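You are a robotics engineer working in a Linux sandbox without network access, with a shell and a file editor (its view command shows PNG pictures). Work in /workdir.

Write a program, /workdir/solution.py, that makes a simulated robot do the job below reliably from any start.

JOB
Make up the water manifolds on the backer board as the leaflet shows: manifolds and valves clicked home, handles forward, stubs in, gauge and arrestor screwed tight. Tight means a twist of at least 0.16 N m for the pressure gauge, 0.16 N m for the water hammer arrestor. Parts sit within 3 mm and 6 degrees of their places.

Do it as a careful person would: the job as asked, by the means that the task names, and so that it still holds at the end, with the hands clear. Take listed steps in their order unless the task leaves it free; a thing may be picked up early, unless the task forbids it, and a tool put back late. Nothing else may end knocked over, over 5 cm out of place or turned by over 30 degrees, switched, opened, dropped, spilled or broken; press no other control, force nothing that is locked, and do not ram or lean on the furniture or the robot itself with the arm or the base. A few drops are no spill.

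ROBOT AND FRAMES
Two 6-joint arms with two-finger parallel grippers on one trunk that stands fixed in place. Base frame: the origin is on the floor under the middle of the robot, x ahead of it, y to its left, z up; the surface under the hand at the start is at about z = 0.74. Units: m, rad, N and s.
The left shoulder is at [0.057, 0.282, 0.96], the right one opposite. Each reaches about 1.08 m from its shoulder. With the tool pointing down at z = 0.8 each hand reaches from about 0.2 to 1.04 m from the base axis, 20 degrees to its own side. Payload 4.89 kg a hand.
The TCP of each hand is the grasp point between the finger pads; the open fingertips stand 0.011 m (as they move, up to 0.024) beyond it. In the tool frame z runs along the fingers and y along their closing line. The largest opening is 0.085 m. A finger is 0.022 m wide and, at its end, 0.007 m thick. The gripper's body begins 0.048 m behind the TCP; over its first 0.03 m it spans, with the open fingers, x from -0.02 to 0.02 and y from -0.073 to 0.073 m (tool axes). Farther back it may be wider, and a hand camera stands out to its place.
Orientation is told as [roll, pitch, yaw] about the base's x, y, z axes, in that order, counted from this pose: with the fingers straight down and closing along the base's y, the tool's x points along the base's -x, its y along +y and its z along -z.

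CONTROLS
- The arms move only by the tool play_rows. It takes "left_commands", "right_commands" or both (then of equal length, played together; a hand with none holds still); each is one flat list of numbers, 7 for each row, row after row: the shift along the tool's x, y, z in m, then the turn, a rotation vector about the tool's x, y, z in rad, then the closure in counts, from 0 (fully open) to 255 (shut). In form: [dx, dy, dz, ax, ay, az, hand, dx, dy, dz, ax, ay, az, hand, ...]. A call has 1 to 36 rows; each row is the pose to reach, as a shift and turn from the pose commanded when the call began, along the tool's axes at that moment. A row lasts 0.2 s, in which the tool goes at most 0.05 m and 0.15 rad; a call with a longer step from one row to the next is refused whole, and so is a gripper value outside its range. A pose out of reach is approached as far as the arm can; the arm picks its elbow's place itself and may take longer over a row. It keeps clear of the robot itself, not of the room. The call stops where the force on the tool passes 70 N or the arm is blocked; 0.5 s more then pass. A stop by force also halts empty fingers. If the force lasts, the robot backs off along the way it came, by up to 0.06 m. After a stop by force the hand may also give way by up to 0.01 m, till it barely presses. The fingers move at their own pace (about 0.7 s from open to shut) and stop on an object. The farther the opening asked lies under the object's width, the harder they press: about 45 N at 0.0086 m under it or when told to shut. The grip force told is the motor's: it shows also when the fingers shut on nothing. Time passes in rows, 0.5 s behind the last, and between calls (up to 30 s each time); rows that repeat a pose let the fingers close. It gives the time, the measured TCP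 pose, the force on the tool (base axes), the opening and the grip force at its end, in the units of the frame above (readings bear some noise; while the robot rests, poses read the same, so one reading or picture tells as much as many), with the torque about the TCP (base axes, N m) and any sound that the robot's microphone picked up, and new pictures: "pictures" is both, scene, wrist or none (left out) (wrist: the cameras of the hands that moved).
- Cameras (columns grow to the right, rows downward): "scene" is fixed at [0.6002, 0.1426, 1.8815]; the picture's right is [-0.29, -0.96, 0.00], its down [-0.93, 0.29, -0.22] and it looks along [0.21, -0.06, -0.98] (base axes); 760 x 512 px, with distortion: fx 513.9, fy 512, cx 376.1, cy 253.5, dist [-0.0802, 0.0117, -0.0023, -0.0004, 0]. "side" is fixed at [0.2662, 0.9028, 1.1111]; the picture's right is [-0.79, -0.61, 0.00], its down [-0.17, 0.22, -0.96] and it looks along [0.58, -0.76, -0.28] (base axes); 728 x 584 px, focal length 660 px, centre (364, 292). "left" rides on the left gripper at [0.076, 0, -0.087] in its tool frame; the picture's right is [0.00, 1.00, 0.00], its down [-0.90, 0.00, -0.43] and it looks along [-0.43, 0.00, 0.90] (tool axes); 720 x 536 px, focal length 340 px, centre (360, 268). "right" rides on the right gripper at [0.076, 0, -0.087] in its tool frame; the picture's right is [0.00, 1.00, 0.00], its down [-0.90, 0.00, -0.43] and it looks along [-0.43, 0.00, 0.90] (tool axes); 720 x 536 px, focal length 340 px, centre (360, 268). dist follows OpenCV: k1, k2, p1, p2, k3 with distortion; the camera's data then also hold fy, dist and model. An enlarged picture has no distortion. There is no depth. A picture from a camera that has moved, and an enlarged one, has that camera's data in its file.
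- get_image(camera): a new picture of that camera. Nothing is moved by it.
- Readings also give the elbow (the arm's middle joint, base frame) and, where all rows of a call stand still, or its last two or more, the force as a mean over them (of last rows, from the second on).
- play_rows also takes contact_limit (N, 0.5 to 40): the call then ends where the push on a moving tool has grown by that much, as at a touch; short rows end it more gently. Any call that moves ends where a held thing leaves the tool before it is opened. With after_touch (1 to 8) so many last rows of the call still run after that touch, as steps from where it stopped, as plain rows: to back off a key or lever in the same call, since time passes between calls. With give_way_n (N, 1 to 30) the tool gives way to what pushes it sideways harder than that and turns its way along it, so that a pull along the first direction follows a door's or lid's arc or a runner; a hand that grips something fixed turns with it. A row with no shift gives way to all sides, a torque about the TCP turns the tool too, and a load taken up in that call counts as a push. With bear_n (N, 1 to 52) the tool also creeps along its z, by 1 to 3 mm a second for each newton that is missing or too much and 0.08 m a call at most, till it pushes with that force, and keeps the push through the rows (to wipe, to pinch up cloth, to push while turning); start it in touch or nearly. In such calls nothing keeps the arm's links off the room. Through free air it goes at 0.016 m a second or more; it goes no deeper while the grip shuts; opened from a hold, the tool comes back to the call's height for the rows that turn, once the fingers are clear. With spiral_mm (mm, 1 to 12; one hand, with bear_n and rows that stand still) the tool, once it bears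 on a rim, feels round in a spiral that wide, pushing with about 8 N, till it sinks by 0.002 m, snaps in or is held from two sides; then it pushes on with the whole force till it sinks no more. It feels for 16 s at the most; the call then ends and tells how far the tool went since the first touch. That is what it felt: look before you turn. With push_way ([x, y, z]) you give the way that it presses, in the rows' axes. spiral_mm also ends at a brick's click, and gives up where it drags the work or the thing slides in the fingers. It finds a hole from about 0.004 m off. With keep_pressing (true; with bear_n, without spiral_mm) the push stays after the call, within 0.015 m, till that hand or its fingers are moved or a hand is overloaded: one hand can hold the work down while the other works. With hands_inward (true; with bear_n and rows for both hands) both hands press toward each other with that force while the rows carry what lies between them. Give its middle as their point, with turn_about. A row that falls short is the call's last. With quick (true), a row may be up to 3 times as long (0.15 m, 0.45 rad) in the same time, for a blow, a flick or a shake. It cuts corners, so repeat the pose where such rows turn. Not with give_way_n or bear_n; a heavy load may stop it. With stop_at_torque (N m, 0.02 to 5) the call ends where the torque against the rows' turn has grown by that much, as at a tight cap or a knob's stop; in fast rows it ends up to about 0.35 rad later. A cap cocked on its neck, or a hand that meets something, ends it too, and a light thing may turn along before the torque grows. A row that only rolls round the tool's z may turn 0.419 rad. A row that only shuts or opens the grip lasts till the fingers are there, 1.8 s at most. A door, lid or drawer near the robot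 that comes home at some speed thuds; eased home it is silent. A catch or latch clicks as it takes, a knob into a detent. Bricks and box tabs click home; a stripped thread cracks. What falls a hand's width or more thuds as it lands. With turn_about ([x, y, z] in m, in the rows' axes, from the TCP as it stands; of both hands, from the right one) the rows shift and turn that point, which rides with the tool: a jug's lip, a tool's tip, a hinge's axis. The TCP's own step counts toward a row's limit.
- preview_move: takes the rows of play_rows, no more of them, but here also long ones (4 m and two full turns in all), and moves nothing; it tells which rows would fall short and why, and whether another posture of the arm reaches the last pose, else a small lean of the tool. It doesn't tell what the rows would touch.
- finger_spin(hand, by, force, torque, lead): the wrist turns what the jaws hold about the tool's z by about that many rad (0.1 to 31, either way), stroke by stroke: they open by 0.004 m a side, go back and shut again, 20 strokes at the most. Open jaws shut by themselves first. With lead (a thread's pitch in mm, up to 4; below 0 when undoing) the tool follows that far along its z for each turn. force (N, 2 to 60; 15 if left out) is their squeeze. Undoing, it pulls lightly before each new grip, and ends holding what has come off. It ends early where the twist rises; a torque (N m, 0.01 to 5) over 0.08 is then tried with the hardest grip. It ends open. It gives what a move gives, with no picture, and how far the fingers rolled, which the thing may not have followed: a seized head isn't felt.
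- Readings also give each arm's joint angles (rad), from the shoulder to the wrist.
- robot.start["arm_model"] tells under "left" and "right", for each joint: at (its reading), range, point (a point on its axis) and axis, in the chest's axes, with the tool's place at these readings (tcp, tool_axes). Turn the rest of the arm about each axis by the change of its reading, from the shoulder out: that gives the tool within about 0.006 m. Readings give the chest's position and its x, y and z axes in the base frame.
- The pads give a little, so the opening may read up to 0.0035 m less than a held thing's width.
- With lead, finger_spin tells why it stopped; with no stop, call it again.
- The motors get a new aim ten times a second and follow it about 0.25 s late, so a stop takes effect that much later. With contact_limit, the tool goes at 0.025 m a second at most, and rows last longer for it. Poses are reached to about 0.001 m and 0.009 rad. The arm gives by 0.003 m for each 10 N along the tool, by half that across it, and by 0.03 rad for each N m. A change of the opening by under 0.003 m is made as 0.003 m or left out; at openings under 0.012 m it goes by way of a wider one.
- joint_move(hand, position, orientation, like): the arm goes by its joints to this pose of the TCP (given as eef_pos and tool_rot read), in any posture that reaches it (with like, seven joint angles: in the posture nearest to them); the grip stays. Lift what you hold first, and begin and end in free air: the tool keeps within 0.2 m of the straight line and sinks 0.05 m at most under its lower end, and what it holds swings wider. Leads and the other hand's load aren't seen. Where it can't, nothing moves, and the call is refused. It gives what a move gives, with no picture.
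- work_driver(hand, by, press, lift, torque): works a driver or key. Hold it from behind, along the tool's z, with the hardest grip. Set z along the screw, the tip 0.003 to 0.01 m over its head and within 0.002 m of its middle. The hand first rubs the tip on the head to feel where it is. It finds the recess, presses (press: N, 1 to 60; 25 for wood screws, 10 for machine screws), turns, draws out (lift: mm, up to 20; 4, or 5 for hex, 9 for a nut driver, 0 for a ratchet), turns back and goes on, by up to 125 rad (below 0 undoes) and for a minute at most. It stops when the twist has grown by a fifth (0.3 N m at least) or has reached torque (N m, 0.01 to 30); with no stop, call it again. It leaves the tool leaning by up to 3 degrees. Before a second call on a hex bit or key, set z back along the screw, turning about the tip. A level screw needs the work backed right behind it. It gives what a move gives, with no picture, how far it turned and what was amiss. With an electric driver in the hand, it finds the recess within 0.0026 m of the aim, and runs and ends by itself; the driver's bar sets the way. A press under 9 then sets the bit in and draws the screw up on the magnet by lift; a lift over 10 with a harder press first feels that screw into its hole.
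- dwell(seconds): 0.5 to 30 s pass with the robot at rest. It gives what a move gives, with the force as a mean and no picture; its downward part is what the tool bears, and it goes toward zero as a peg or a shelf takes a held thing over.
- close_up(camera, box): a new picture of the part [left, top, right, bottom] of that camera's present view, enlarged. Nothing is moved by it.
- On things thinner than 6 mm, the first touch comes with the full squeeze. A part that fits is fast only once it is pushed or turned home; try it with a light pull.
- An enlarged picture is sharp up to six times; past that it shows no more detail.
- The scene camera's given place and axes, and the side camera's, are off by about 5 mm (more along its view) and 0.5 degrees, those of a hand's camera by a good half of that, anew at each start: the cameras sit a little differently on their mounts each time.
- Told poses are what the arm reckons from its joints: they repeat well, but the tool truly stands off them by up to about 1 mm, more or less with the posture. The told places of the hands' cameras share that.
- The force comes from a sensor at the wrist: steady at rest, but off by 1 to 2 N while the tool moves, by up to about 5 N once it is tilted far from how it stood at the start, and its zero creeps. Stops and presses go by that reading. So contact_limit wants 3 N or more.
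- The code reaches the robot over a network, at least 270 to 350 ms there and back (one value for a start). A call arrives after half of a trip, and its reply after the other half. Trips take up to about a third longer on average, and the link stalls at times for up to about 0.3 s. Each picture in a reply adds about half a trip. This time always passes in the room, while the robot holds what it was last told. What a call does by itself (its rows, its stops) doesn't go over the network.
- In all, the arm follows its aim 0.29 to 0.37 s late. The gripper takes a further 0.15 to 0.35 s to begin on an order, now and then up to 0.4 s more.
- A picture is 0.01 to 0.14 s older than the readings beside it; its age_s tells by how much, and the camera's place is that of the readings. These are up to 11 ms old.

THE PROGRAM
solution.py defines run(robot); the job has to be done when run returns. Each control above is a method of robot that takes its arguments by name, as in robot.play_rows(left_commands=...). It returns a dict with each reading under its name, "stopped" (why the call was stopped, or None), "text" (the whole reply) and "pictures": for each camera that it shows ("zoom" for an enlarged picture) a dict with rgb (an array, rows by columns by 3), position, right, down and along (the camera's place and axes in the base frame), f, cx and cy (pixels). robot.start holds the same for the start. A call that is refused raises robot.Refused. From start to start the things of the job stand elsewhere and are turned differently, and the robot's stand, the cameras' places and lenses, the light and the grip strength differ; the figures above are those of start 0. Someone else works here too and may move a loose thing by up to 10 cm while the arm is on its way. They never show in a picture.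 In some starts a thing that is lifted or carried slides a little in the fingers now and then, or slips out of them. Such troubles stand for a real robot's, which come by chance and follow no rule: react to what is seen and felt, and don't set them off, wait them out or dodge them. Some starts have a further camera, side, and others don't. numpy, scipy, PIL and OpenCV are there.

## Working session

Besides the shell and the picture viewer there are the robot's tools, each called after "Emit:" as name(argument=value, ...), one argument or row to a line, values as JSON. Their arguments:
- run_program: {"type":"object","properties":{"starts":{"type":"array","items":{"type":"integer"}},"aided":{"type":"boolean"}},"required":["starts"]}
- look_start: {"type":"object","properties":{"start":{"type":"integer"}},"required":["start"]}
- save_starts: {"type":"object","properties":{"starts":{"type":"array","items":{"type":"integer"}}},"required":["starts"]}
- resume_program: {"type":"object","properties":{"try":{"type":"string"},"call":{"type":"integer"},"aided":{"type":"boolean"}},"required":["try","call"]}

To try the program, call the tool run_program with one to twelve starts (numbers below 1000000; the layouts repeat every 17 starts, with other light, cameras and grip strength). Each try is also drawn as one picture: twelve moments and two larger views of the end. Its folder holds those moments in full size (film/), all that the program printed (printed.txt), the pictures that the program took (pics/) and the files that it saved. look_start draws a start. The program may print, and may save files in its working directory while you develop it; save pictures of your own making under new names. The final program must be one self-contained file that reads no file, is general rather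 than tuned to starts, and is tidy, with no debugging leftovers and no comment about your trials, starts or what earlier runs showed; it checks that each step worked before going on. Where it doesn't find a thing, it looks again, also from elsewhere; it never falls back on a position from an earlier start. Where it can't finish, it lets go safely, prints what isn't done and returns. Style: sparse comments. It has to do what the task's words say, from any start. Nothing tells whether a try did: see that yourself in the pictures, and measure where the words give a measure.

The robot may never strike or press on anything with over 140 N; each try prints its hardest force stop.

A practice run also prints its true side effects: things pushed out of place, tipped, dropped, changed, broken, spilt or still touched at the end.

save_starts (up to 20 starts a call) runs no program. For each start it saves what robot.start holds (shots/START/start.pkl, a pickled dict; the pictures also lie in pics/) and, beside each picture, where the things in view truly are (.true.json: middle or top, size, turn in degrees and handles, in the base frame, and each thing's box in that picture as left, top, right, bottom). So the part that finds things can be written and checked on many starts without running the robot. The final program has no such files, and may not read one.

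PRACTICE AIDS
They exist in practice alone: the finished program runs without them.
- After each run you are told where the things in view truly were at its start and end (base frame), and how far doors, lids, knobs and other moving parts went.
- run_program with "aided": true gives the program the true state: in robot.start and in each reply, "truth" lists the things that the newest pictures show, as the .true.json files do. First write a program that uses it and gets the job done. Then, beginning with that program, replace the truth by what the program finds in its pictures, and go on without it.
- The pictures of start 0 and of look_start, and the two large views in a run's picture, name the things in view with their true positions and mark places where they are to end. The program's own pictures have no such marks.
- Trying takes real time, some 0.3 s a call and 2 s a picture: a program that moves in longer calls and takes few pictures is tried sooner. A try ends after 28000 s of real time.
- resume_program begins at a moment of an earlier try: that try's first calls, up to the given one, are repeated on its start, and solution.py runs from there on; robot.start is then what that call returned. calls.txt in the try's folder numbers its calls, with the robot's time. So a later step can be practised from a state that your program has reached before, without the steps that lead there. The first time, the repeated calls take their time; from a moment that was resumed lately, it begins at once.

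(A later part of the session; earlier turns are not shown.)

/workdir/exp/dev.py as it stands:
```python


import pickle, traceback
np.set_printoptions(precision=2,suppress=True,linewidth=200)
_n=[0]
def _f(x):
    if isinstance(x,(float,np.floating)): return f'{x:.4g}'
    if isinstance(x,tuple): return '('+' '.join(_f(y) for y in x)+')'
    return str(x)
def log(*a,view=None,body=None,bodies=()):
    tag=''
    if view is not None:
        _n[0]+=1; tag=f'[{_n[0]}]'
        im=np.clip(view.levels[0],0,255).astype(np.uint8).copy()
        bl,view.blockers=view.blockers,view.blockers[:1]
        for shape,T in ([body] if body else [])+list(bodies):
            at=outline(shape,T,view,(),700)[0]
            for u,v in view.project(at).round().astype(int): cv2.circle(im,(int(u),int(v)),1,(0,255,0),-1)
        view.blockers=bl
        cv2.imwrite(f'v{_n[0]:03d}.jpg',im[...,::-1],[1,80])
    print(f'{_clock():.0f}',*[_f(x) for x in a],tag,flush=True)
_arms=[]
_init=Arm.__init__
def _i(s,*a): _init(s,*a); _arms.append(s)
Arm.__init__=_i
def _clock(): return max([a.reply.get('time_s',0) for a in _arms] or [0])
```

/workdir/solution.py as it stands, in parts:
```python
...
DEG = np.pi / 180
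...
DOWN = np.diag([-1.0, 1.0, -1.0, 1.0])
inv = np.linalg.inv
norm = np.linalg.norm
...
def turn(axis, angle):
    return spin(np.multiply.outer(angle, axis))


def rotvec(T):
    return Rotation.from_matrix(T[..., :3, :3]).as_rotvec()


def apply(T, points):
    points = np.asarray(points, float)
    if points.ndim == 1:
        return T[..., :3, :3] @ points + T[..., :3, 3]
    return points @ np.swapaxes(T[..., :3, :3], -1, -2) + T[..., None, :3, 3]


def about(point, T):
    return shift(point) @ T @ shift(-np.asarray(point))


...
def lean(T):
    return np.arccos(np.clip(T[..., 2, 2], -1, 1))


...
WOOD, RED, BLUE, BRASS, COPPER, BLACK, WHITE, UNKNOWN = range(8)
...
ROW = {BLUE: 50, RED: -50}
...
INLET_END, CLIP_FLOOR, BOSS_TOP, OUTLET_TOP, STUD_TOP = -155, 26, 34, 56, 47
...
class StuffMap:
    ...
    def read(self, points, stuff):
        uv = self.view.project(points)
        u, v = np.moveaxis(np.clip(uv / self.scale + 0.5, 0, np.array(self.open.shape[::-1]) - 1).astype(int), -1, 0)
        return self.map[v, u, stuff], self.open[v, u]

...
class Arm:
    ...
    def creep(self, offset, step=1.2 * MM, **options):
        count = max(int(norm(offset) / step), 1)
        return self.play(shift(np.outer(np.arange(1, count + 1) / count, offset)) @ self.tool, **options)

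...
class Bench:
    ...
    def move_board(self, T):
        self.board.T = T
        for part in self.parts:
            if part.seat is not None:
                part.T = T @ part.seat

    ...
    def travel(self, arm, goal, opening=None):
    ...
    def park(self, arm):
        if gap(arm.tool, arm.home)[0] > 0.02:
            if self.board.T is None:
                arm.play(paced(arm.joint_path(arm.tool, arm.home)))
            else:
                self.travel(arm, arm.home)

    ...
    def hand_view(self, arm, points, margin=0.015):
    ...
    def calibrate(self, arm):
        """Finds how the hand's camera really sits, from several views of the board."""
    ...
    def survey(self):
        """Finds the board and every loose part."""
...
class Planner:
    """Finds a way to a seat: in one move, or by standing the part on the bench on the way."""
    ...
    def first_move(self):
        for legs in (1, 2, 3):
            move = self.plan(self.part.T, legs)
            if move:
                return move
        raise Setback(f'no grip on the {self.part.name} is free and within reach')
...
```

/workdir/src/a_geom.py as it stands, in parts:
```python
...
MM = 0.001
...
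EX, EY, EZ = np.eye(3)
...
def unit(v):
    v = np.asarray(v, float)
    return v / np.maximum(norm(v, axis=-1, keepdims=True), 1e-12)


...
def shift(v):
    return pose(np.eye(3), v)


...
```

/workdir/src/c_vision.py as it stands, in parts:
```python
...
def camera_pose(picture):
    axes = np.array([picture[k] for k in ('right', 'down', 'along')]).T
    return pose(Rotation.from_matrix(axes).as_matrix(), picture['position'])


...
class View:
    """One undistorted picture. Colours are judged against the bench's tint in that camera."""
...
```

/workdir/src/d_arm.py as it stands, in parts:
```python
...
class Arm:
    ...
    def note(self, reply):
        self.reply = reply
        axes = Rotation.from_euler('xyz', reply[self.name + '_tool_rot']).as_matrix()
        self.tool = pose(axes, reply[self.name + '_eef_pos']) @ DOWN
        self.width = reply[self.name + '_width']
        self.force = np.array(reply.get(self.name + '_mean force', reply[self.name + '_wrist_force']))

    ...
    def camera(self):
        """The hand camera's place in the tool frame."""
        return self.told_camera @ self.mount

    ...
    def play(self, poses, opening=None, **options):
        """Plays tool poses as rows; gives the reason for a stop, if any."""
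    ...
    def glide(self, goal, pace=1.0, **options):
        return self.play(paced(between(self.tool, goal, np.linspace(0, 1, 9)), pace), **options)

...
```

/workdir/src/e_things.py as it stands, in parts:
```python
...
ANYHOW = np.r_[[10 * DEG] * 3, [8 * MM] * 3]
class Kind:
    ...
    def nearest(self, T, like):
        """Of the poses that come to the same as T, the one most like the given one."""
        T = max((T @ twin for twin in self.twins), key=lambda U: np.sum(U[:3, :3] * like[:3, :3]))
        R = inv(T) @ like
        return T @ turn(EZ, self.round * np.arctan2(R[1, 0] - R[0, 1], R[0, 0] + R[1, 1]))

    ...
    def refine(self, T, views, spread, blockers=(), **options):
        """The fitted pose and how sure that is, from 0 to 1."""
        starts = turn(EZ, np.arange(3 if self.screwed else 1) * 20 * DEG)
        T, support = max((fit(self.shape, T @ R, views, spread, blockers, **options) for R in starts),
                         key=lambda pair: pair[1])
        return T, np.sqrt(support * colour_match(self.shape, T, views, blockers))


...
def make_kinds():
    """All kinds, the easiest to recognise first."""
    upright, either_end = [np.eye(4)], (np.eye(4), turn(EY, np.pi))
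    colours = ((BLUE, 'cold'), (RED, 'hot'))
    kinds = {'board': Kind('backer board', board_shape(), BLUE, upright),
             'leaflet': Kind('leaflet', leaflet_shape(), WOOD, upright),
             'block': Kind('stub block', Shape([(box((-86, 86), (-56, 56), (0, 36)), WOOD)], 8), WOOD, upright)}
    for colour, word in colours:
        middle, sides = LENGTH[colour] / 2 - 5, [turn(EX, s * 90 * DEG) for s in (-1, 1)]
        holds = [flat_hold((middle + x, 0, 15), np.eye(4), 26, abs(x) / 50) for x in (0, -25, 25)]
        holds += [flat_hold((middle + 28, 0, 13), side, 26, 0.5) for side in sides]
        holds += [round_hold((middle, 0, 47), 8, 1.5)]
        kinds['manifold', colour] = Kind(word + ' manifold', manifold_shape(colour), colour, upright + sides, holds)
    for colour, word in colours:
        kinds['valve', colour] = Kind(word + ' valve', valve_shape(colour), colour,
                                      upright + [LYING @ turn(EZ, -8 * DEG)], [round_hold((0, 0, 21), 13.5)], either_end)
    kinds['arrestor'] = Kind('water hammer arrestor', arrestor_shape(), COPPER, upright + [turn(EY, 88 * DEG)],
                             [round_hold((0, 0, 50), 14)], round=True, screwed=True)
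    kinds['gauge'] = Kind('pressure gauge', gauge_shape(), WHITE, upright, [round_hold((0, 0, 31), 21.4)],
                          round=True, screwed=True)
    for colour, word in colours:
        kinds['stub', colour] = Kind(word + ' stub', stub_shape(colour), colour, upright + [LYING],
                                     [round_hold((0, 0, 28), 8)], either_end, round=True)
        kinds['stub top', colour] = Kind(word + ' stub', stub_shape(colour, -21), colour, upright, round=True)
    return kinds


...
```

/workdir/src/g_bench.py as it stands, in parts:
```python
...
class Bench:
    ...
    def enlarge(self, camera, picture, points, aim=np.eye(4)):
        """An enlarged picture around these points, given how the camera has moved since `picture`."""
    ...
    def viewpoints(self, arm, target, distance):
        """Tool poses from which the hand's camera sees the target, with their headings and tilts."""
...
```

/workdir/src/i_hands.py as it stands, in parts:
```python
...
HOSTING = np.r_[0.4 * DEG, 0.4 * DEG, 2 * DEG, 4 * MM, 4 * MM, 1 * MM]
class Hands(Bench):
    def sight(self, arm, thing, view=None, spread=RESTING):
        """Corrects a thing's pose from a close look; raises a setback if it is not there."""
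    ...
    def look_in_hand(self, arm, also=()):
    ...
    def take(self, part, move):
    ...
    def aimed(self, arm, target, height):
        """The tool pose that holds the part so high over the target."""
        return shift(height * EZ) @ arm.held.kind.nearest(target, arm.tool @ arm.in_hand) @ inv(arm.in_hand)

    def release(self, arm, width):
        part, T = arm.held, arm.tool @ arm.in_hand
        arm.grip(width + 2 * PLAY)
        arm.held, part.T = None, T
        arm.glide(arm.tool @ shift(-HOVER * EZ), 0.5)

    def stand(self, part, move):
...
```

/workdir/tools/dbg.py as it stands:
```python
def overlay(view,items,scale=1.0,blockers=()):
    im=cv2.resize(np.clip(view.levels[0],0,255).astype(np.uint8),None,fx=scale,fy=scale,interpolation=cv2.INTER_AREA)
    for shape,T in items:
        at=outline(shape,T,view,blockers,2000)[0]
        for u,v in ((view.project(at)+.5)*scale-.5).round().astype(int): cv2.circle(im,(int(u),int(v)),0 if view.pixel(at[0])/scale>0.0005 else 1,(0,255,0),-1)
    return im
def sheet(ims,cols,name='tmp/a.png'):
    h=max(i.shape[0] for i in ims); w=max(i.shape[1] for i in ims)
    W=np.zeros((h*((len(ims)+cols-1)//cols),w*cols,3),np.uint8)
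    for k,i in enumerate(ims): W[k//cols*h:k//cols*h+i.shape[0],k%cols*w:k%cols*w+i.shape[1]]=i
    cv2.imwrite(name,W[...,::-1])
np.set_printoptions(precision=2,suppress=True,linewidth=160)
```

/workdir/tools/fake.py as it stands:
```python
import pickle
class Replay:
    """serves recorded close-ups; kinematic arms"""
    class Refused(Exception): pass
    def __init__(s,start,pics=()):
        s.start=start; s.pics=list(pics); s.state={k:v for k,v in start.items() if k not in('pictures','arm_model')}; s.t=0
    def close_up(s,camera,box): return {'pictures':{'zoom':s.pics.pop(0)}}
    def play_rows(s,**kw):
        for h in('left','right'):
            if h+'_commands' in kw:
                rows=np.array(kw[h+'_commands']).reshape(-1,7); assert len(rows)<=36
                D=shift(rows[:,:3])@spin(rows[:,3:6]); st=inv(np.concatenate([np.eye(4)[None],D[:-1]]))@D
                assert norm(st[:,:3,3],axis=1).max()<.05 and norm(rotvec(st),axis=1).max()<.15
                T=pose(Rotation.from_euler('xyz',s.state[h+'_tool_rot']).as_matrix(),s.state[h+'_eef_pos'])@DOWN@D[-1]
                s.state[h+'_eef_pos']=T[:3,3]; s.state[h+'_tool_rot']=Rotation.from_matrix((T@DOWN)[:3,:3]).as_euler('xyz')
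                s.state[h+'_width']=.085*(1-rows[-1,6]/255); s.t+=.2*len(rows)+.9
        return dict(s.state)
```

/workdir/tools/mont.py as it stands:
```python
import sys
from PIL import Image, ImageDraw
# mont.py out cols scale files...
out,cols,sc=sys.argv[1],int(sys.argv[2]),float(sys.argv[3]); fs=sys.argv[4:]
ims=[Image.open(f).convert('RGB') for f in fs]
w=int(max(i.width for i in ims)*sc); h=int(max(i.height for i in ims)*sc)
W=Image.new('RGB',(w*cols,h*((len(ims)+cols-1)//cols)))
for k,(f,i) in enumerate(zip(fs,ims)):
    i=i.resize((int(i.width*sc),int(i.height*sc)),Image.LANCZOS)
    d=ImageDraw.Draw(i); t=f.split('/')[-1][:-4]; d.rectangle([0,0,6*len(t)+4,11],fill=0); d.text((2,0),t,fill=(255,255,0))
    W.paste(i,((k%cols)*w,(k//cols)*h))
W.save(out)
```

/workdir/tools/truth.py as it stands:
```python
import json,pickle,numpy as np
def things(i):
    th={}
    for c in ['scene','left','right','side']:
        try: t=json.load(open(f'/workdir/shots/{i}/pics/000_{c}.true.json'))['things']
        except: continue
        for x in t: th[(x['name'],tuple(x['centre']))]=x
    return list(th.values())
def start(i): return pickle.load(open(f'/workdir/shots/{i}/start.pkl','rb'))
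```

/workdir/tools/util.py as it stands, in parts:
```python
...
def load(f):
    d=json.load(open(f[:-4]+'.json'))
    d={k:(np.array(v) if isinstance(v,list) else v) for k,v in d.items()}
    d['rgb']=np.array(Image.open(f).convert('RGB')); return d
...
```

View /workdir/tmp/a.png

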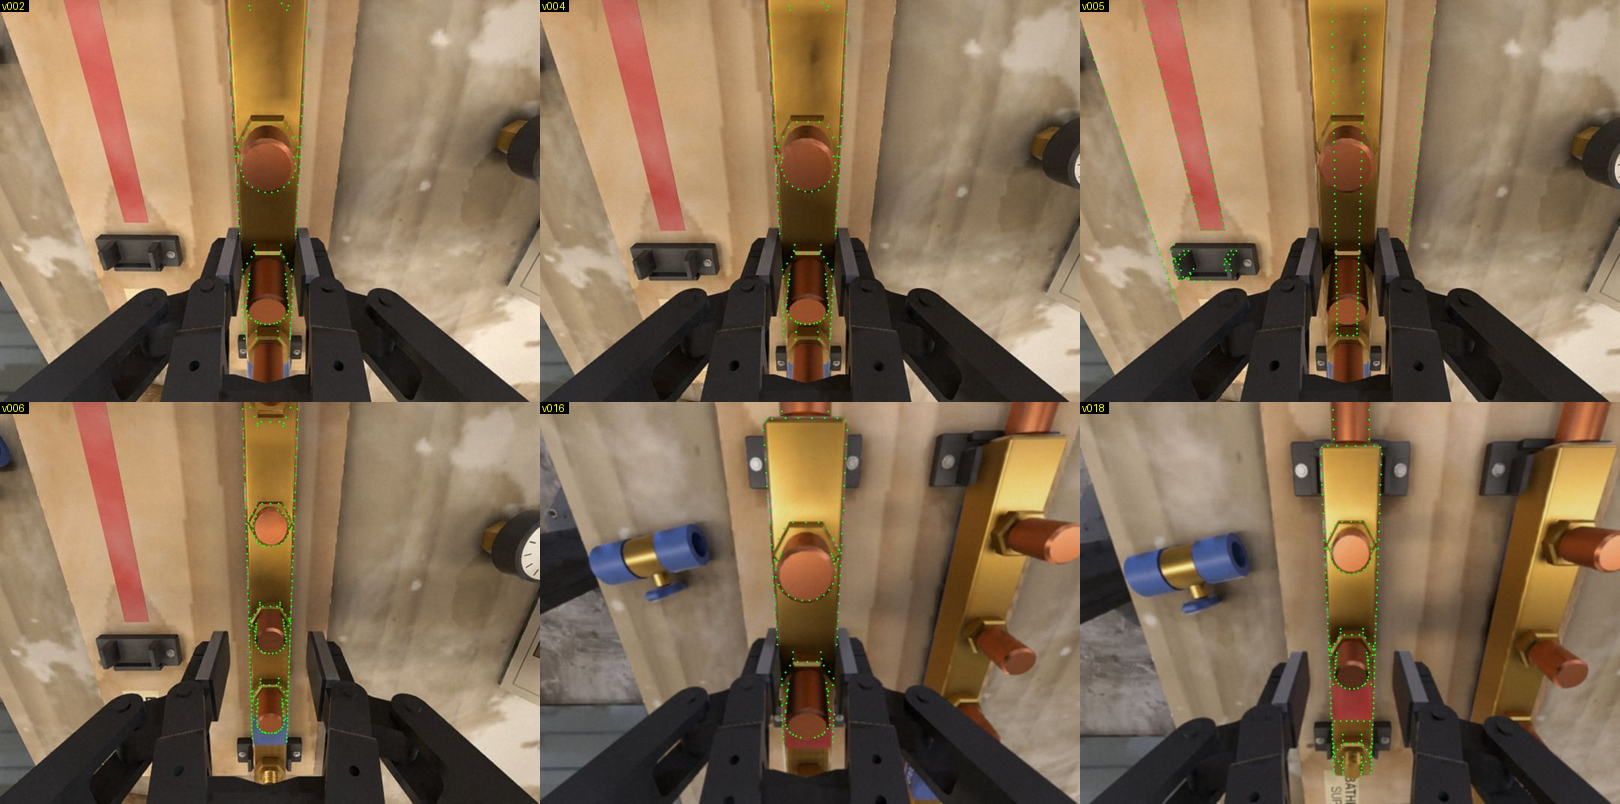

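```bash
cd /workdir; awk '$2>92 && $2<100' runs/007_start5/calls.txt | tr '\n' ';'
cat > exp/e6.py <<'E'

def show(arm,tag):
    r=arm.reply; known=('left_','right_','chest','time_s','left j','right j')
    log(tag,arm.tool[:3,3]*1e3,arm.force,'|',[l for l in r['text'].split('\n') if not l.startswith(known)],[k for k in r if not k.startswith(known) and k not in('text','stopped','pictures')])
def run(robot):
    robot.start.setdefault('pictures',{})
    print(list(robot.start))
    arm=Arm.__new__(Arm); arm.robot,arm.name,arm.opening=robot,'left',0; arm.note(robot.start); _arms.append(arm)
    show(arm,'start')
    arm.glide(shift(-20*MM*EZ)@arm.tool,contact_limit=7); show(arm,'touch')
    for f in (15,25,35,42):
        arm.play([arm.tool]*15,bear_n=f); show(arm,f'bear{f}')
        z=arm.tool
        for k in range(4):
            arm.play([shift(2.5*MM*EZ)@arm.tool]*2); show(arm,' up')
            if arm.force[2]<-8: break
        arm.glide(shift(-20*MM*EZ)@arm.tool,contact_limit=7); show(arm,'touch')
E
./mk exp/e6.py
```

```text
41 93.2 s play_rows;42 93.5 s close_up;43 95.4 s play_rows;44 95.8 s close_up;45 97.5 s play_rows;46 99.1 s play_rows;
```

Emit:
resume_program(
  try="007_start5",
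  call=46,
)

```text
start 5: the program ran to its end; ended at 144 s after 25 calls; force stops 0; side effects: pex cold is still touched; picture: runs/008_start5/film.png
truly, at the start (base frame, m): backer board middle [0.696, 0.043, 0.76], turned -90.0 degrees; pipe stub middle [0.574, -0.227, 0.797], turned 165.0 degrees; pipe stub middle [0.612, -0.294, 0.797], turned 165.0 degrees; pipe stub middle [0.546, -0.333, 0.797], turned 165.0 degrees; pipe stub middle [0.626, -0.241, 0.797], turned 165.0 degrees; pipe stub middle [0.56, -0.28, 0.797], turned 165.0 degrees; pipe stub middle [0.598, -0.347, 0.797], turned 165.0 degrees; cold manifold middle [0.831, 0.079, 0.768], turned 87.0 degrees; cold shutoff valve middle [0.682, 0.487, 0.755], turned -15.0 degrees; cold shutoff valve middle [0.646, 0.365, 0.755], turned 136.0 degrees; cold shutoff valve middle [0.547, 0.134, 0.755], turned 102.0 degrees; cold shutoff valve middle [0.544, 0.265, 0.755], turned 155.0 degrees; pressure gauge middle [0.914, 0.089, 0.761], turned -175.0 degrees; hot manifold middle [0.999, -0.341, 0.753], turned 41.0 degrees; hot shutoff valve middle [0.782, 0.325, 0.755], turned -40.0 degrees; hot shutoff valve middle [0.916, 0.222, 0.755], turned 176.0 degrees
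truly, at the end (base frame, m): backer board middle [0.696, 0.046, 0.76], turned -90.0 degrees; pipe stub middle [0.574, -0.227, 0.797], turned 165.0 degrees; pipe stub middle [0.612, -0.294, 0.797], turned 165.0 degrees; pipe stub middle [0.546, -0.333, 0.797], turned 165.0 degrees; pipe stub middle [0.626, -0.241, 0.797], turned 165.0 degrees; pipe stub middle [0.56, -0.28, 0.797], turned 165.0 degrees; pipe stub middle [0.598, -0.347, 0.797], turned 165.0 degrees; cold manifold middle [0.746, 0.057, 0.794], turned -90.0 degrees; cold shutoff valve middle [0.682, 0.487, 0.755], turned -15.0 degrees; cold shutoff valve middle [0.646, 0.365, 0.755], turned 136.0 degrees; cold shutoff valve middle [0.547, 0.134, 0.755], turned 102.0 degrees; cold shutoff valve middle [0.544, 0.265, 0.755], turned 155.0 degrees; pressure gauge middle [0.914, 0.089, 0.761], turned -175.0 degrees; hot manifold middle [0.999, -0.341, 0.753], turned 41.0 degrees; hot shutoff valve middle [0.782, 0.325, 0.755], turned -40.0 degrees; hot shutoff valve middle [0.916, 0.222, 0.755], turned 176.0 degrees
ool's z of", 'chest position', 'chest axes', 'pictures', 'arm_model']
99 start [745.9  49.4 816.5] [-0.1 -0.9 -5. ] | [] ['arm_model'] 
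101 touch [746.3  49.  804.9] [ 0.1 -0.2 -3. ] | ["stopped in row 3 (left hand): the force on the tool changed by as much as was asked; the commanded pose now lies on the row's line, as far along as the tool got"] ['stopped in row 3 (left hand)'] 
105 bear15 [746.8  49.2 802.8] [-2.13 -1.3   8.21] | [] [] 
106  up [746.8  49.3 802.8] [-0.3 -1.   4. ] | [] [] 
108  up [746.5  49.6 802.9] [-0.8 -3.3 -0.1] | [] [] 
109  up [746.6  49.8 803.8] [-0.5 -1.6 -5. ] | [] [] 
110  up [746.8  49.5 806.5] [-0.2 -0.6 -5.2] | [] [] 
112 touch [746.9  49.6 803. ] [ 0.2 -1.3 -2.5] | ["stopped in row 2 (left hand): the force on the tool changed by as much as was asked; the commanded pose now lies on the row's line, as far along as the tool got"] ['stopped in row 2 (left hand)'] 
116 bear25 [747.1  49.6 802.6] [-4.28 -0.35 17.4 ] | [] [] 
117  up [747.2  49.6 802.7] [-6.4  0.  15.9] | [] [] 
119  up [747.2  49.6 802.7] [-1.3 -0.4  9.1] | [] [] 
120  up [746.6  49.9 802.8] [ 1.1 -2.3  5.5] | [] [] 
122  up [746.5  50.3 802.8] [ 1.6 -1.1  1.9] | [] [] 
123 touch [746.4  50.3 802.9] [ 0.9 -0.7 -1.9] | ["stopped in row 1 (left hand): the force on the tool changed by as much as was asked; the commanded pose now lies on the row's line, as far along as the tool got"] ['stopped in row 1 (left hand)'] 
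126 bear35 [747.   50.  801.7] [-7.27  1.22 25.53] | ['heard: snap'] ['heard'] 
128  up [747.   50.  801.7] [-7.7  1.2 25.6] | [] [] 
129  up [747.   50.  801.7] [-6.4  0.4 18.7] | [] [] 
130  up [747.1  50.  801.7] [-3.2 -0.9 13.9] | [] [] 
132  up [747.1  50.  801.7] [-3.  -1.5 10. ] | [] [] 
133 touch [747.1  50.  801.6] [ 0.2 -0.9 -1.4] | ["stopped in row 1 (left hand): the force on the tool changed by as much as was asked; the commanded pose now lies on the row's line, as far along as the tool got"] ['stopped in row 1 (left hand)'] 
137 bear42 [747.   50.1 801.6] [-8.03 -0.74 31.48] | [] [] 
138  up [747.   50.1 801.6] [-8.9 -0.8 33.2] | [] [] 
140  up [747.   50.1 801.6] [-6.6 -1.8 28.3] | [] [] 
141  up [747.   50.1 801.6] [-5.  -2.4 21.5] | [] [] 
142  up [747.   50.1 801.5] [-4.7 -2.9 19.5] | [] [] 
144 touch [747.   50.1 801.5] [ 0.8 -3.2 -2.8] | ["stopped in row 1 (left hand): the force on the tool changed by as much as was asked; the commanded pose now lies on the row's line, as far along as the tool got"] ['stopped in row 1 (left hand)']
```

```bash
cd /workdir; head -3 runs/008_start5/calls.txt; tail -1 runs/008_start5/calls.txt
cat >> exp/dev.py <<'E'

class Counter:
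    def __init__(s,r,n=0): s.r,s.n,s.start,s.Refused=r,n,r.start,r.Refused
    def __getattr__(s,k):
        f=getattr(s.r,k)
        def g(**kw):
            s.n+=1
            try: out=f(**kw)
            except s.Refused as e: print('REFUSED',k,str(e)[:200]); raise
            odd=[l[:150] for l in out['text'].split('\n') if l and not l.startswith(('left_','right_','chest','time_s','left j','right j','pictures','zoom')) and 'as much as was asked' not in l] if k!='close_up' else []
            if odd: print('   >',k,odd,flush=True)
            return out
        return g
def _meta(p): return {k:(v.shape if k=='rgb' else v) for k,v in p.items()}
def _unmeta(p): return {k:(np.zeros(v,np.uint8) if k=='rgb' else v) for k,v in p.items()}
def checkpoint(b):
    s=dict(n=b.robot.n,pictures={k:_meta(p) for k,p in b.robot.start['pictures'].items()},
      arms=[{k:getattr(a,k) for k in('mount','opening','base')}|{'camera_places':[a.told_camera]} for a in b.arms],
      things=[{k:v for k,v in vars(t).items() if k not in('kind','shape','name','columns','host')} for t in(b.board,b.leaflet,b.block,*b.parts)],
      bench={k:v for k,v in vars(b).items() if k in('front','right','left','tints','scene_mount','top','done')})
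    pickle.dump(s,open(f'state{s["n"]:04d}.pkl','wb')); print('checkpoint',s['n'])
def restore(cls,robot):
    import base64,zlib
    s=pickle.loads(zlib.decompress(base64.b64decode(STATE)))
    r=Counter(robot,s['n']); r.start=dict(robot.start,pictures={k:_unmeta(p) for k,p in s['pictures'].items()})
    b=cls(r)
    for a,d in zip(b.arms,s['arms']): vars(a).update(d)
    for t,d in zip((b.board,b.leaflet,b.block,*b.parts),s['things']): vars(t).update(d)
    vars(b).update(s['bench']); return b
STATE=None
E
cat > mk <<'E'
#!/bin/sh
# mk exp.py [state.pkl]
cd /workdir; cat src/[a-j]_*.py exp/dev.py "$1" > solution.py
[ -n "$2" ] && python -c "
import base64,zlib,sys
print('STATE=%r'%base64.b64encode(zlib.compress(open('$2','rb').read())))" >> solution.py
python -m py_compile solution.py
E
cat >> src/i_hands.py <<'E'

    def unload(self, arm, idle):
        """Takes back the push that the arm still has on the part."""
        for _ in range(4):
            push = arm.force - idle
            if norm(push) < 4:
                break
            along = arm.tool[:3, 2]
            arm.play([shift(0.15 * MM * (push + (push @ along) * along)) @ arm.tool] * 2)

    def bear(self, arm, force, rows, **options):
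        way = arm.tool[:3, :3].T @ -EZ
        arm.play([arm.tool] * rows, bear_n=force, push_way=way.tolist(), **options)
E
cat > exp/e7.py <<'E'

def run(robot):
    if STATE: b=restore(Hands,robot)
    else:
        b=Hands(Counter(robot))
        b.survey(); T0=b.board.T
        for arm in b.arms:
            T=b.calibrate(arm); log(arm.name,T[:3,3]*1e3,rotvec(T)/DEG,arm.mount[:3,3]*1e3,rotvec(arm.mount)/DEG)
        d=T@inv(T0); d=shift((T[:3,3]-T0[:3,3])*[1,1,0])@about(T0[:3,3],turn(EZ,rotvec(d)[2]))
        for t in b.things(): t.T=d@t.T
        b.board.T=T; checkpoint(b)
    P=b.parts
    at=lambda c,x,z: shift(np.array([INLET_END+x,ROW[c],CLIP_FLOOR+z])*MM)
    jobs=[(P[0],at(BLUE,0,0),b.board,16),(P[1],at(RED,0,0),b.board,16),(P[2],at(RED,170,34),P[1],13),(P[3],at(BLUE,280,34),P[0],13),
      (P[4],at(BLUE,205,66),P[0],22),(P[5],at(BLUE,150,66),P[0],22),(P[10],at(BLUE,205,123),P[4],20),(P[11],at(BLUE,150,123),P[5],20)]
    for part,seat,host,depth in jobs:
        if part.seat is not None: continue
        while True:
            m=Planner(b,part,b.board.T@seat).first_move()
            log('move',part.name,m.arm.name,m.cost,lean(m.tool@DOWN)/DEG,m.final)
            b.take(part,m)
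            if m.final: break
            b.stand(part,m)
        arm=m.arm
        b.travel(arm,shift((depth+28)*MM*EZ)@m.target@inv(arm.in_hand))
        for k in range(2):
            v=b.look_in_hand(arm,[m.target[:3,3]-.05*EZ])
            T=b.sight(arm,host,v,HOSTING)
            b.move_board(T if host is b.board else T@inv(host.seat))
            arm.glide(b.aimed(arm,b.board.T@seat,(depth+(18,6)[k])*MM),0.4)
        goal=b.board.T@seat; idle=arm.force
        def off(tag): log(tag,(part.kind.nearest(arm.tool@arm.in_hand,goal)[:3,3]-goal[:3,3])*1e3,arm.force-idle)
        off('over'); print('call',b.robot.n)
        arm.creep(-(depth+10)*MM*EZ,contact_limit=5); off('touch')
        if part.kind.screwed:
            b.bear(arm,8,8); off('bear'); b.unload(arm,idle); off('unl')
            for k in range(5):
                arm.note(b.robot.finger_spin(hand=arm.name,by=6.28,force=25,torque=0.25,lead=1.5)); off('spin')
                v=b.hand_view(arm,apply(goal,part.shape.corners))
                T,sure=part.kind.refine(arm.tool@arm.in_hand,[v],ANYHOW); log('seen',sure,(T[:3,3]-goal[:3,3])*1e3,lean(T)/DEG,view=v,body=(part.shape,T))
                if 'twist' in arm.reply['text']: break
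        else:
            for f in (10,20,30,38):
                b.bear(arm,f,10); off(f'bear{f}')
                if 'heard' in arm.reply: break
            b.unload(arm,idle); off('unl')
        b.release(arm,m.width); part.seat=seat; b.move_board(b.board.T)
        b.sight(arm,part,None,ANYHOW); checkpoint(b)
    for arm in b.arms: b.park(arm)
E
sed -i "s/\[round_hold((0, 0, 21), 13.5)\], either_end)/[round_hold((0, 0, 21), 13.5)], either_end,\n                                      seat_lean=47 * DEG)/" src/e_things.py; ./mk exp/e7.py
```

```text
1 3.5 s play_rows
2 6.3 s play_rows
3 6.6 s close_up
71 143.8 s play_rows
```

Emit:
run_program(
  starts=[5],
)

```text
start 5: the program crashed; ended at 243 s after 113 calls; force stops 0; side effects: none; picture: runs/009_start5/film.png
truly, at the start (base frame, m): backer board middle [0.696, 0.043, 0.76], turned -90.0 degrees; pipe stub middle [0.574, -0.227, 0.797], turned 165.0 degrees; pipe stub middle [0.612, -0.294, 0.797], turned 165.0 degrees; pipe stub middle [0.546, -0.333, 0.797], turned 165.0 degrees; pipe stub middle [0.626, -0.241, 0.797], turned 165.0 degrees; pipe stub middle [0.56, -0.28, 0.797], turned 165.0 degrees; pipe stub middle [0.598, -0.347, 0.797], turned 165.0 degrees; cold manifold middle [0.831, 0.079, 0.768], turned 87.0 degrees; cold shutoff valve middle [0.682, 0.487, 0.755], turned -15.0 degrees; cold shutoff valve middle [0.646, 0.365, 0.755], turned 136.0 degrees; cold shutoff valve middle [0.547, 0.134, 0.755], turned 102.0 degrees; cold shutoff valve middle [0.544, 0.265, 0.755], turned 155.0 degrees; pressure gauge middle [0.914, 0.089, 0.761], turned -175.0 degrees; hot manifold middle [0.999, -0.341, 0.753], turned 41.0 degrees; hot shutoff valve middle [0.782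, 0.325, 0.755], turned -40.0 degrees; hot shutoff valve middle [0.916, 0.222, 0.755], turned 176.0 degrees
truly, at the end (base frame, m): backer board middle [0.695, 0.045, 0.76], turned -90.0 degrees; pipe stub middle [0.574, -0.227, 0.797], turned 165.0 degrees; pipe stub middle [0.612, -0.294, 0.797], turned 165.0 degrees; pipe stub middle [0.546, -0.333, 0.797], turned 165.0 degrees; pipe stub middle [0.626, -0.241, 0.797], turned 165.0 degrees; pipe stub middle [0.56, -0.28, 0.797], turned 165.0 degrees; pipe stub middle [0.598, -0.347, 0.797], turned 165.0 degrees; cold manifold middle [0.745, 0.056, 0.794], turned -90.0 degrees; cold shutoff valve middle [0.682, 0.487, 0.755], turned -15.0 degrees; cold shutoff valve middle [0.646, 0.365, 0.755], turned 136.0 degrees; cold shutoff valve middle [0.547, 0.134, 0.755], turned 102.0 degrees; cold shutoff valve middle [0.544, 0.265, 0.755], turned 155.0 degrees; pressure gauge middle [0.914, 0.089, 0.761], turned -175.0 degrees; hot manifold middle [0.645, 0.111, 0.794], turned -90.0 degrees; hot shutoff valve middle [0.782, 0.325, 0.755], turned -40.0 degrees; hot shutoff valve middle [0.916, 0.222, 0.755], turned 176.0 degrees
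-0.7  0.3] 
140 grip 0.026 0.026 [-0.1  -0.37  0.63] 
142 lift 0.026 [-0.2 -0.9 -3.4] 
145 in hand hot manifold 0.7777 [-0.27 -0.76  0.87] [ 0.19 -0.27  0.02] [8]
150 stand None [-1.2   0.17 -2.78] [-0.4  0.  -0.4] 
155 sight hot manifold 0.6681 [-2.46  0.34  0.92] 1.875 [9]
155 move hot manifold right 5.134 31.11 False 
160 sight hot manifold 0.7392 [ 0.9  -1.8  -0.46] 0.9603 [10]
164 down None (0.0002261 0.0006851) [ 0.7 -0.6  0.3] 
168 grip 0.0157 0.016 [2.11 0.3  1.82] 
169 lift 0.0157 [ 0.7 -0.1 -3.6] 
176 in hand hot manifold 0.7292 [-0.1  -0.27  2.59] [-0.91 -1.19  0.03] [11]
180 stand stopped in row 8 (right hand): the force on the tool changed by as much as was asked; the commanded pose now lies on the row's line, as far along as the tool got [ 0.79 -0.74 -0.39] [-2.2  1.6 -3.3] 
185 sight hot manifold 0.7337 [ 0.77 -0.47 -0.22] 0.5164 [12]
185 move hot manifold right 0.1318 0.2141 True 
191 sight hot manifold 0.8081 [ 0.45  1.32 -0.22] 0.2325 [13]
196 down None (0.0006756 0.004577) [0.1 0.3 0. ] 
199 grip 0.026 0.026 [-0.66  0.55  0.43] 
201 lift 0.026 [ 0.5  0.  -4.4] 
206 in hand hot manifold 0.8497 [-0.64 -0.29  0.43] [ 0.26  0.05 -0.13] [14]
206 sight backer board 0.8337 [-0.85  1.55 -0.36] 0.4652 [15]
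208 in hand hot manifold 0.8361 [-0.05 -0.27  0.03] [-0.01 -0.2  -0.27] [16]
208 sight backer board 0.9208 [-0.4   0.29 -0.53] 0.1211 [17]
210 over [ 0.87 -0.55 22.76] [0. 0. 0.] 
call 99
215 touch [ 0.22 -0.74  0.67] [0.1 0.2 2.8] 
218 bear10 [ 0.08 -0.37  0.38] [-0.83 -0.79  9.1 ] 
221 bear20 [0.23 0.23 0.08] [-3.54 -1.8  18.96] 
   > play_rows ['heard: snap']
224 bear30 [-0.17 -0.17 -0.72] [-5.73 -4.28 28.8 ] 
228 unl [-0.18 -0.15 -0.34] [2.8 0.4 0.8] 
233 sight hot manifold 0.8357 [ 0.09 -0.95 -2.9 ] 0.5945 [18]
checkpoint 110
233 move water hammer arrestor left 3.406 28.86 False 
242 sight water hammer arrestor 0.3927 [2.09 1.69 0.22] 40 [19]
Traceback (most recent call last):
  File "solution.py", line 1396, in run
    b.take(part,m)
    ~~~~~~^^^^^^^^
  File "solution.py", line 1276, in take
    part.T = self.sight(arm, part)
             ~~~~~~~~~~^^^^^^^^^^^
  File "solution.py", line 1260, in sight
    raise Setback(f'the {thing.name} is not where it was')
<run_path>.Setback: the water hammer arrestor is not where it was
```

```bash
cd /workdir; python tools/mont.py tmp/a.png 2 1 runs/009_start5/v01[89].jpg; ls runs/009_start5/pics | tail -2
```

```text
138_zoom.json
138_zoom.png
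```

View /workdir/tmp/a.png

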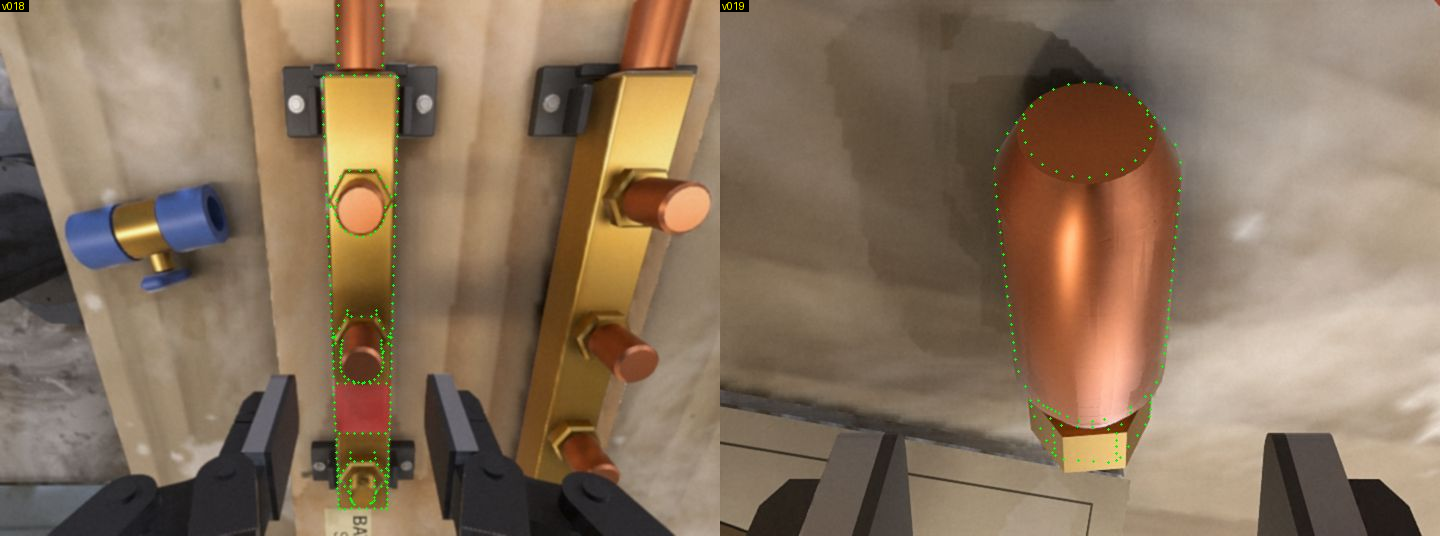

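```bash
cd /workdir; cat > exp/e8.py <<'E'

def run(robot):
    b=restore(Hands,robot); out=[]
    P=b.parts; L,R=b.arms
    hot=P[1]
    for name,arm,th,pt,rad in (('arr',L,P[2],P[2].middle,.05),('gauge',L,P[3],P[3].middle,.035),('valve',L,P[8],P[8].middle,.04),
        ('hotA',L,hot,apply(hot.T,[.02,0,.02]),.045),('hotB',L,hot,apply(hot.T,[.16,0,.02]),.055),('stub',R,P[10],P[10].middle+.02*EZ,.035)):
        tools,heading,tilt,scale=b.viewpoints(arm,pt,0.19)
        eye=unit((tools@arm.camera)[:,:3,3]-pt); chosen=[]
        for k in range(5):
            far=np.min([norm(eye-e,axis=1) for e in chosen],axis=0) if chosen else eye[:,2]
            i=(far-1.5*(scale-1)).argmax(); chosen.append(eye[i])
            try: b.travel(arm,tools[i],0.085)
            except Setback as e: print(e); continue
            pic=b.enlarge(arm.name,arm.picture,pt+rad*np.vstack([np.eye(3),-np.eye(3)]),arm.tool@arm.camera@inv(camera_pose(arm.picture)))
            out.append(dict(name=name,pic=pic,mount=arm.mount,tint=b.tints[arm.name],tool=arm.tool,T=th.T,kind=th.name,board=b.board.T))
    pickle.dump(out,open('log.pkl','wb'))
E
./mk exp/e8.py runs/009_start5/state0110.pkl
```

```text
(no output)
```

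Emit:
resume_program(
  try="009_start5",
  call=110,
)

```text
start 5: the program ran to its end; ended at 430 s after 65 calls; force stops 0; side effects: none; picture: runs/010_start5/film.png
truly, at the start (base frame, m): backer board middle [0.696, 0.043, 0.76], turned -90.0 degrees; pipe stub middle [0.574, -0.227, 0.797], turned 165.0 degrees; pipe stub middle [0.612, -0.294, 0.797], turned 165.0 degrees; pipe stub middle [0.546, -0.333, 0.797], turned 165.0 degrees; pipe stub middle [0.626, -0.241, 0.797], turned 165.0 degrees; pipe stub middle [0.56, -0.28, 0.797], turned 165.0 degrees; pipe stub middle [0.598, -0.347, 0.797], turned 165.0 degrees; cold manifold middle [0.831, 0.079, 0.768], turned 87.0 degrees; cold shutoff valve middle [0.682, 0.487, 0.755], turned -15.0 degrees; cold shutoff valve middle [0.646, 0.365, 0.755], turned 136.0 degrees; cold shutoff valve middle [0.547, 0.134, 0.755], turned 102.0 degrees; cold shutoff valve middle [0.544, 0.265, 0.755], turned 155.0 degrees; pressure gauge middle [0.914, 0.089, 0.761], turned -175.0 degrees; hot manifold middle [0.999, -0.341, 0.753], turned 41.0 degrees; hot shutoff valve middle [0.782, 0.325, 0.755], turned -40.0 degrees; hot shutoff valve middle [0.916, 0.222, 0.755], turned 176.0 degrees
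truly, at the end (base frame, m): backer board middle [0.695, 0.045, 0.76], turned -90.0 degrees; pipe stub middle [0.574, -0.227, 0.797], turned 165.0 degrees; pipe stub middle [0.612, -0.294, 0.797], turned 165.0 degrees; pipe stub middle [0.546, -0.333, 0.797], turned 165.0 degrees; pipe stub middle [0.626, -0.241, 0.797], turned 165.0 degrees; pipe stub middle [0.56, -0.28, 0.797], turned 165.0 degrees; pipe stub middle [0.598, -0.347, 0.797], turned 165.0 degrees; cold manifold middle [0.745, 0.056, 0.794], turned -90.0 degrees; cold shutoff valve middle [0.682, 0.487, 0.755], turned -15.0 degrees; cold shutoff valve middle [0.646, 0.365, 0.755], turned 136.0 degrees; cold shutoff valve middle [0.547, 0.134, 0.755], turned 102.0 degrees; cold shutoff valve middle [0.544, 0.265, 0.755], turned 155.0 degrees; pressure gauge middle [0.914, 0.089, 0.761], turned -175.0 degrees; hot manifold middle [0.645, 0.111, 0.794], turned -90.0 degrees; hot shutoff valve middle [0.782, 0.325, 0.755], turned -40.0 degrees; hot shutoff valve middle [0.916, 0.222, 0.755], turned 176.0 degrees
   > play_rows ["right hand out of reach, approached as far as the arm can: row 18 (row 18: the arm would meet the robot's body; short by 0.005 m and 0.052 rad)"]
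   > play_rows ["right hand out of reach, approached as far as the arm can: row 2 (row 2: the arm would meet the robot's body; short by 0.004 m and 0.052 rad)"]
   > play_rows ["right hand out of reach, approached as far as the arm can: row 2 (row 2: the arm would meet the robot's body; short by 0.004 m and 0.07 rad)"]
the right hand did not get there (None)
```

```bash
cd /workdir; cp runs/010_start5/log.pkl tmp/dims.pkl; cat > tools/env.py <<'E'
import sys,pickle,time,glob; sys.path.insert(0,'/workdir/tools')
from truth import *
for f in sorted(glob.glob('/workdir/src/[a-j]_*.py'))+['/workdir/tools/dbg.py','/workdir/tools/fake.py']: exec(compile(open(f).read(),f,'exec'))
def log(*a,**k): pass
E
cat > tmp/t5.py <<'E'
exec(open('tools/env.py').read())
D=pickle.load(open('tmp/dims.pkl','rb')); K={k.name:k for k in list(make_kinds().values())[::-1]}
ims=[]
for name in sys.argv[1:]:
    ds=[d for d in D if d['name']==name]; k=K[ds[0]['kind']]
    vs=[View(d['pic'],d['tint'],d['mount']) for d in ds]
    T,s=k.refine(ds[0]['T'],vs,ANYHOW); T,s=k.refine(T,vs,ANYHOW); print(name,s,T[:3,3]*1e3,lean(T)/DEG,(inv(ds[0]['board'])@T)[:3,3]*1e3)
    for v in (vs+vs)[:4]:
        im=overlay(v,[(k.shape,T)],1.0); ims.append(im[:,110:610])
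sheet(ims,4)
E
python tmp/t5.py arr hotA hotB
```

```text
arr 0.6928246736747089 [932.33 347.36 756.49] 90.0850464455589 [-301.74  238.97   17.68]
hotA 0.6140116636433048 [645.49 201.23 770.39] 1.2812469113426241 [-156.61  -48.41   30.95]
hotB 0.677365790382059 [643.63 201.23 767.7 ] 1.511296502304205 [-156.61  -50.26   28.26]
```

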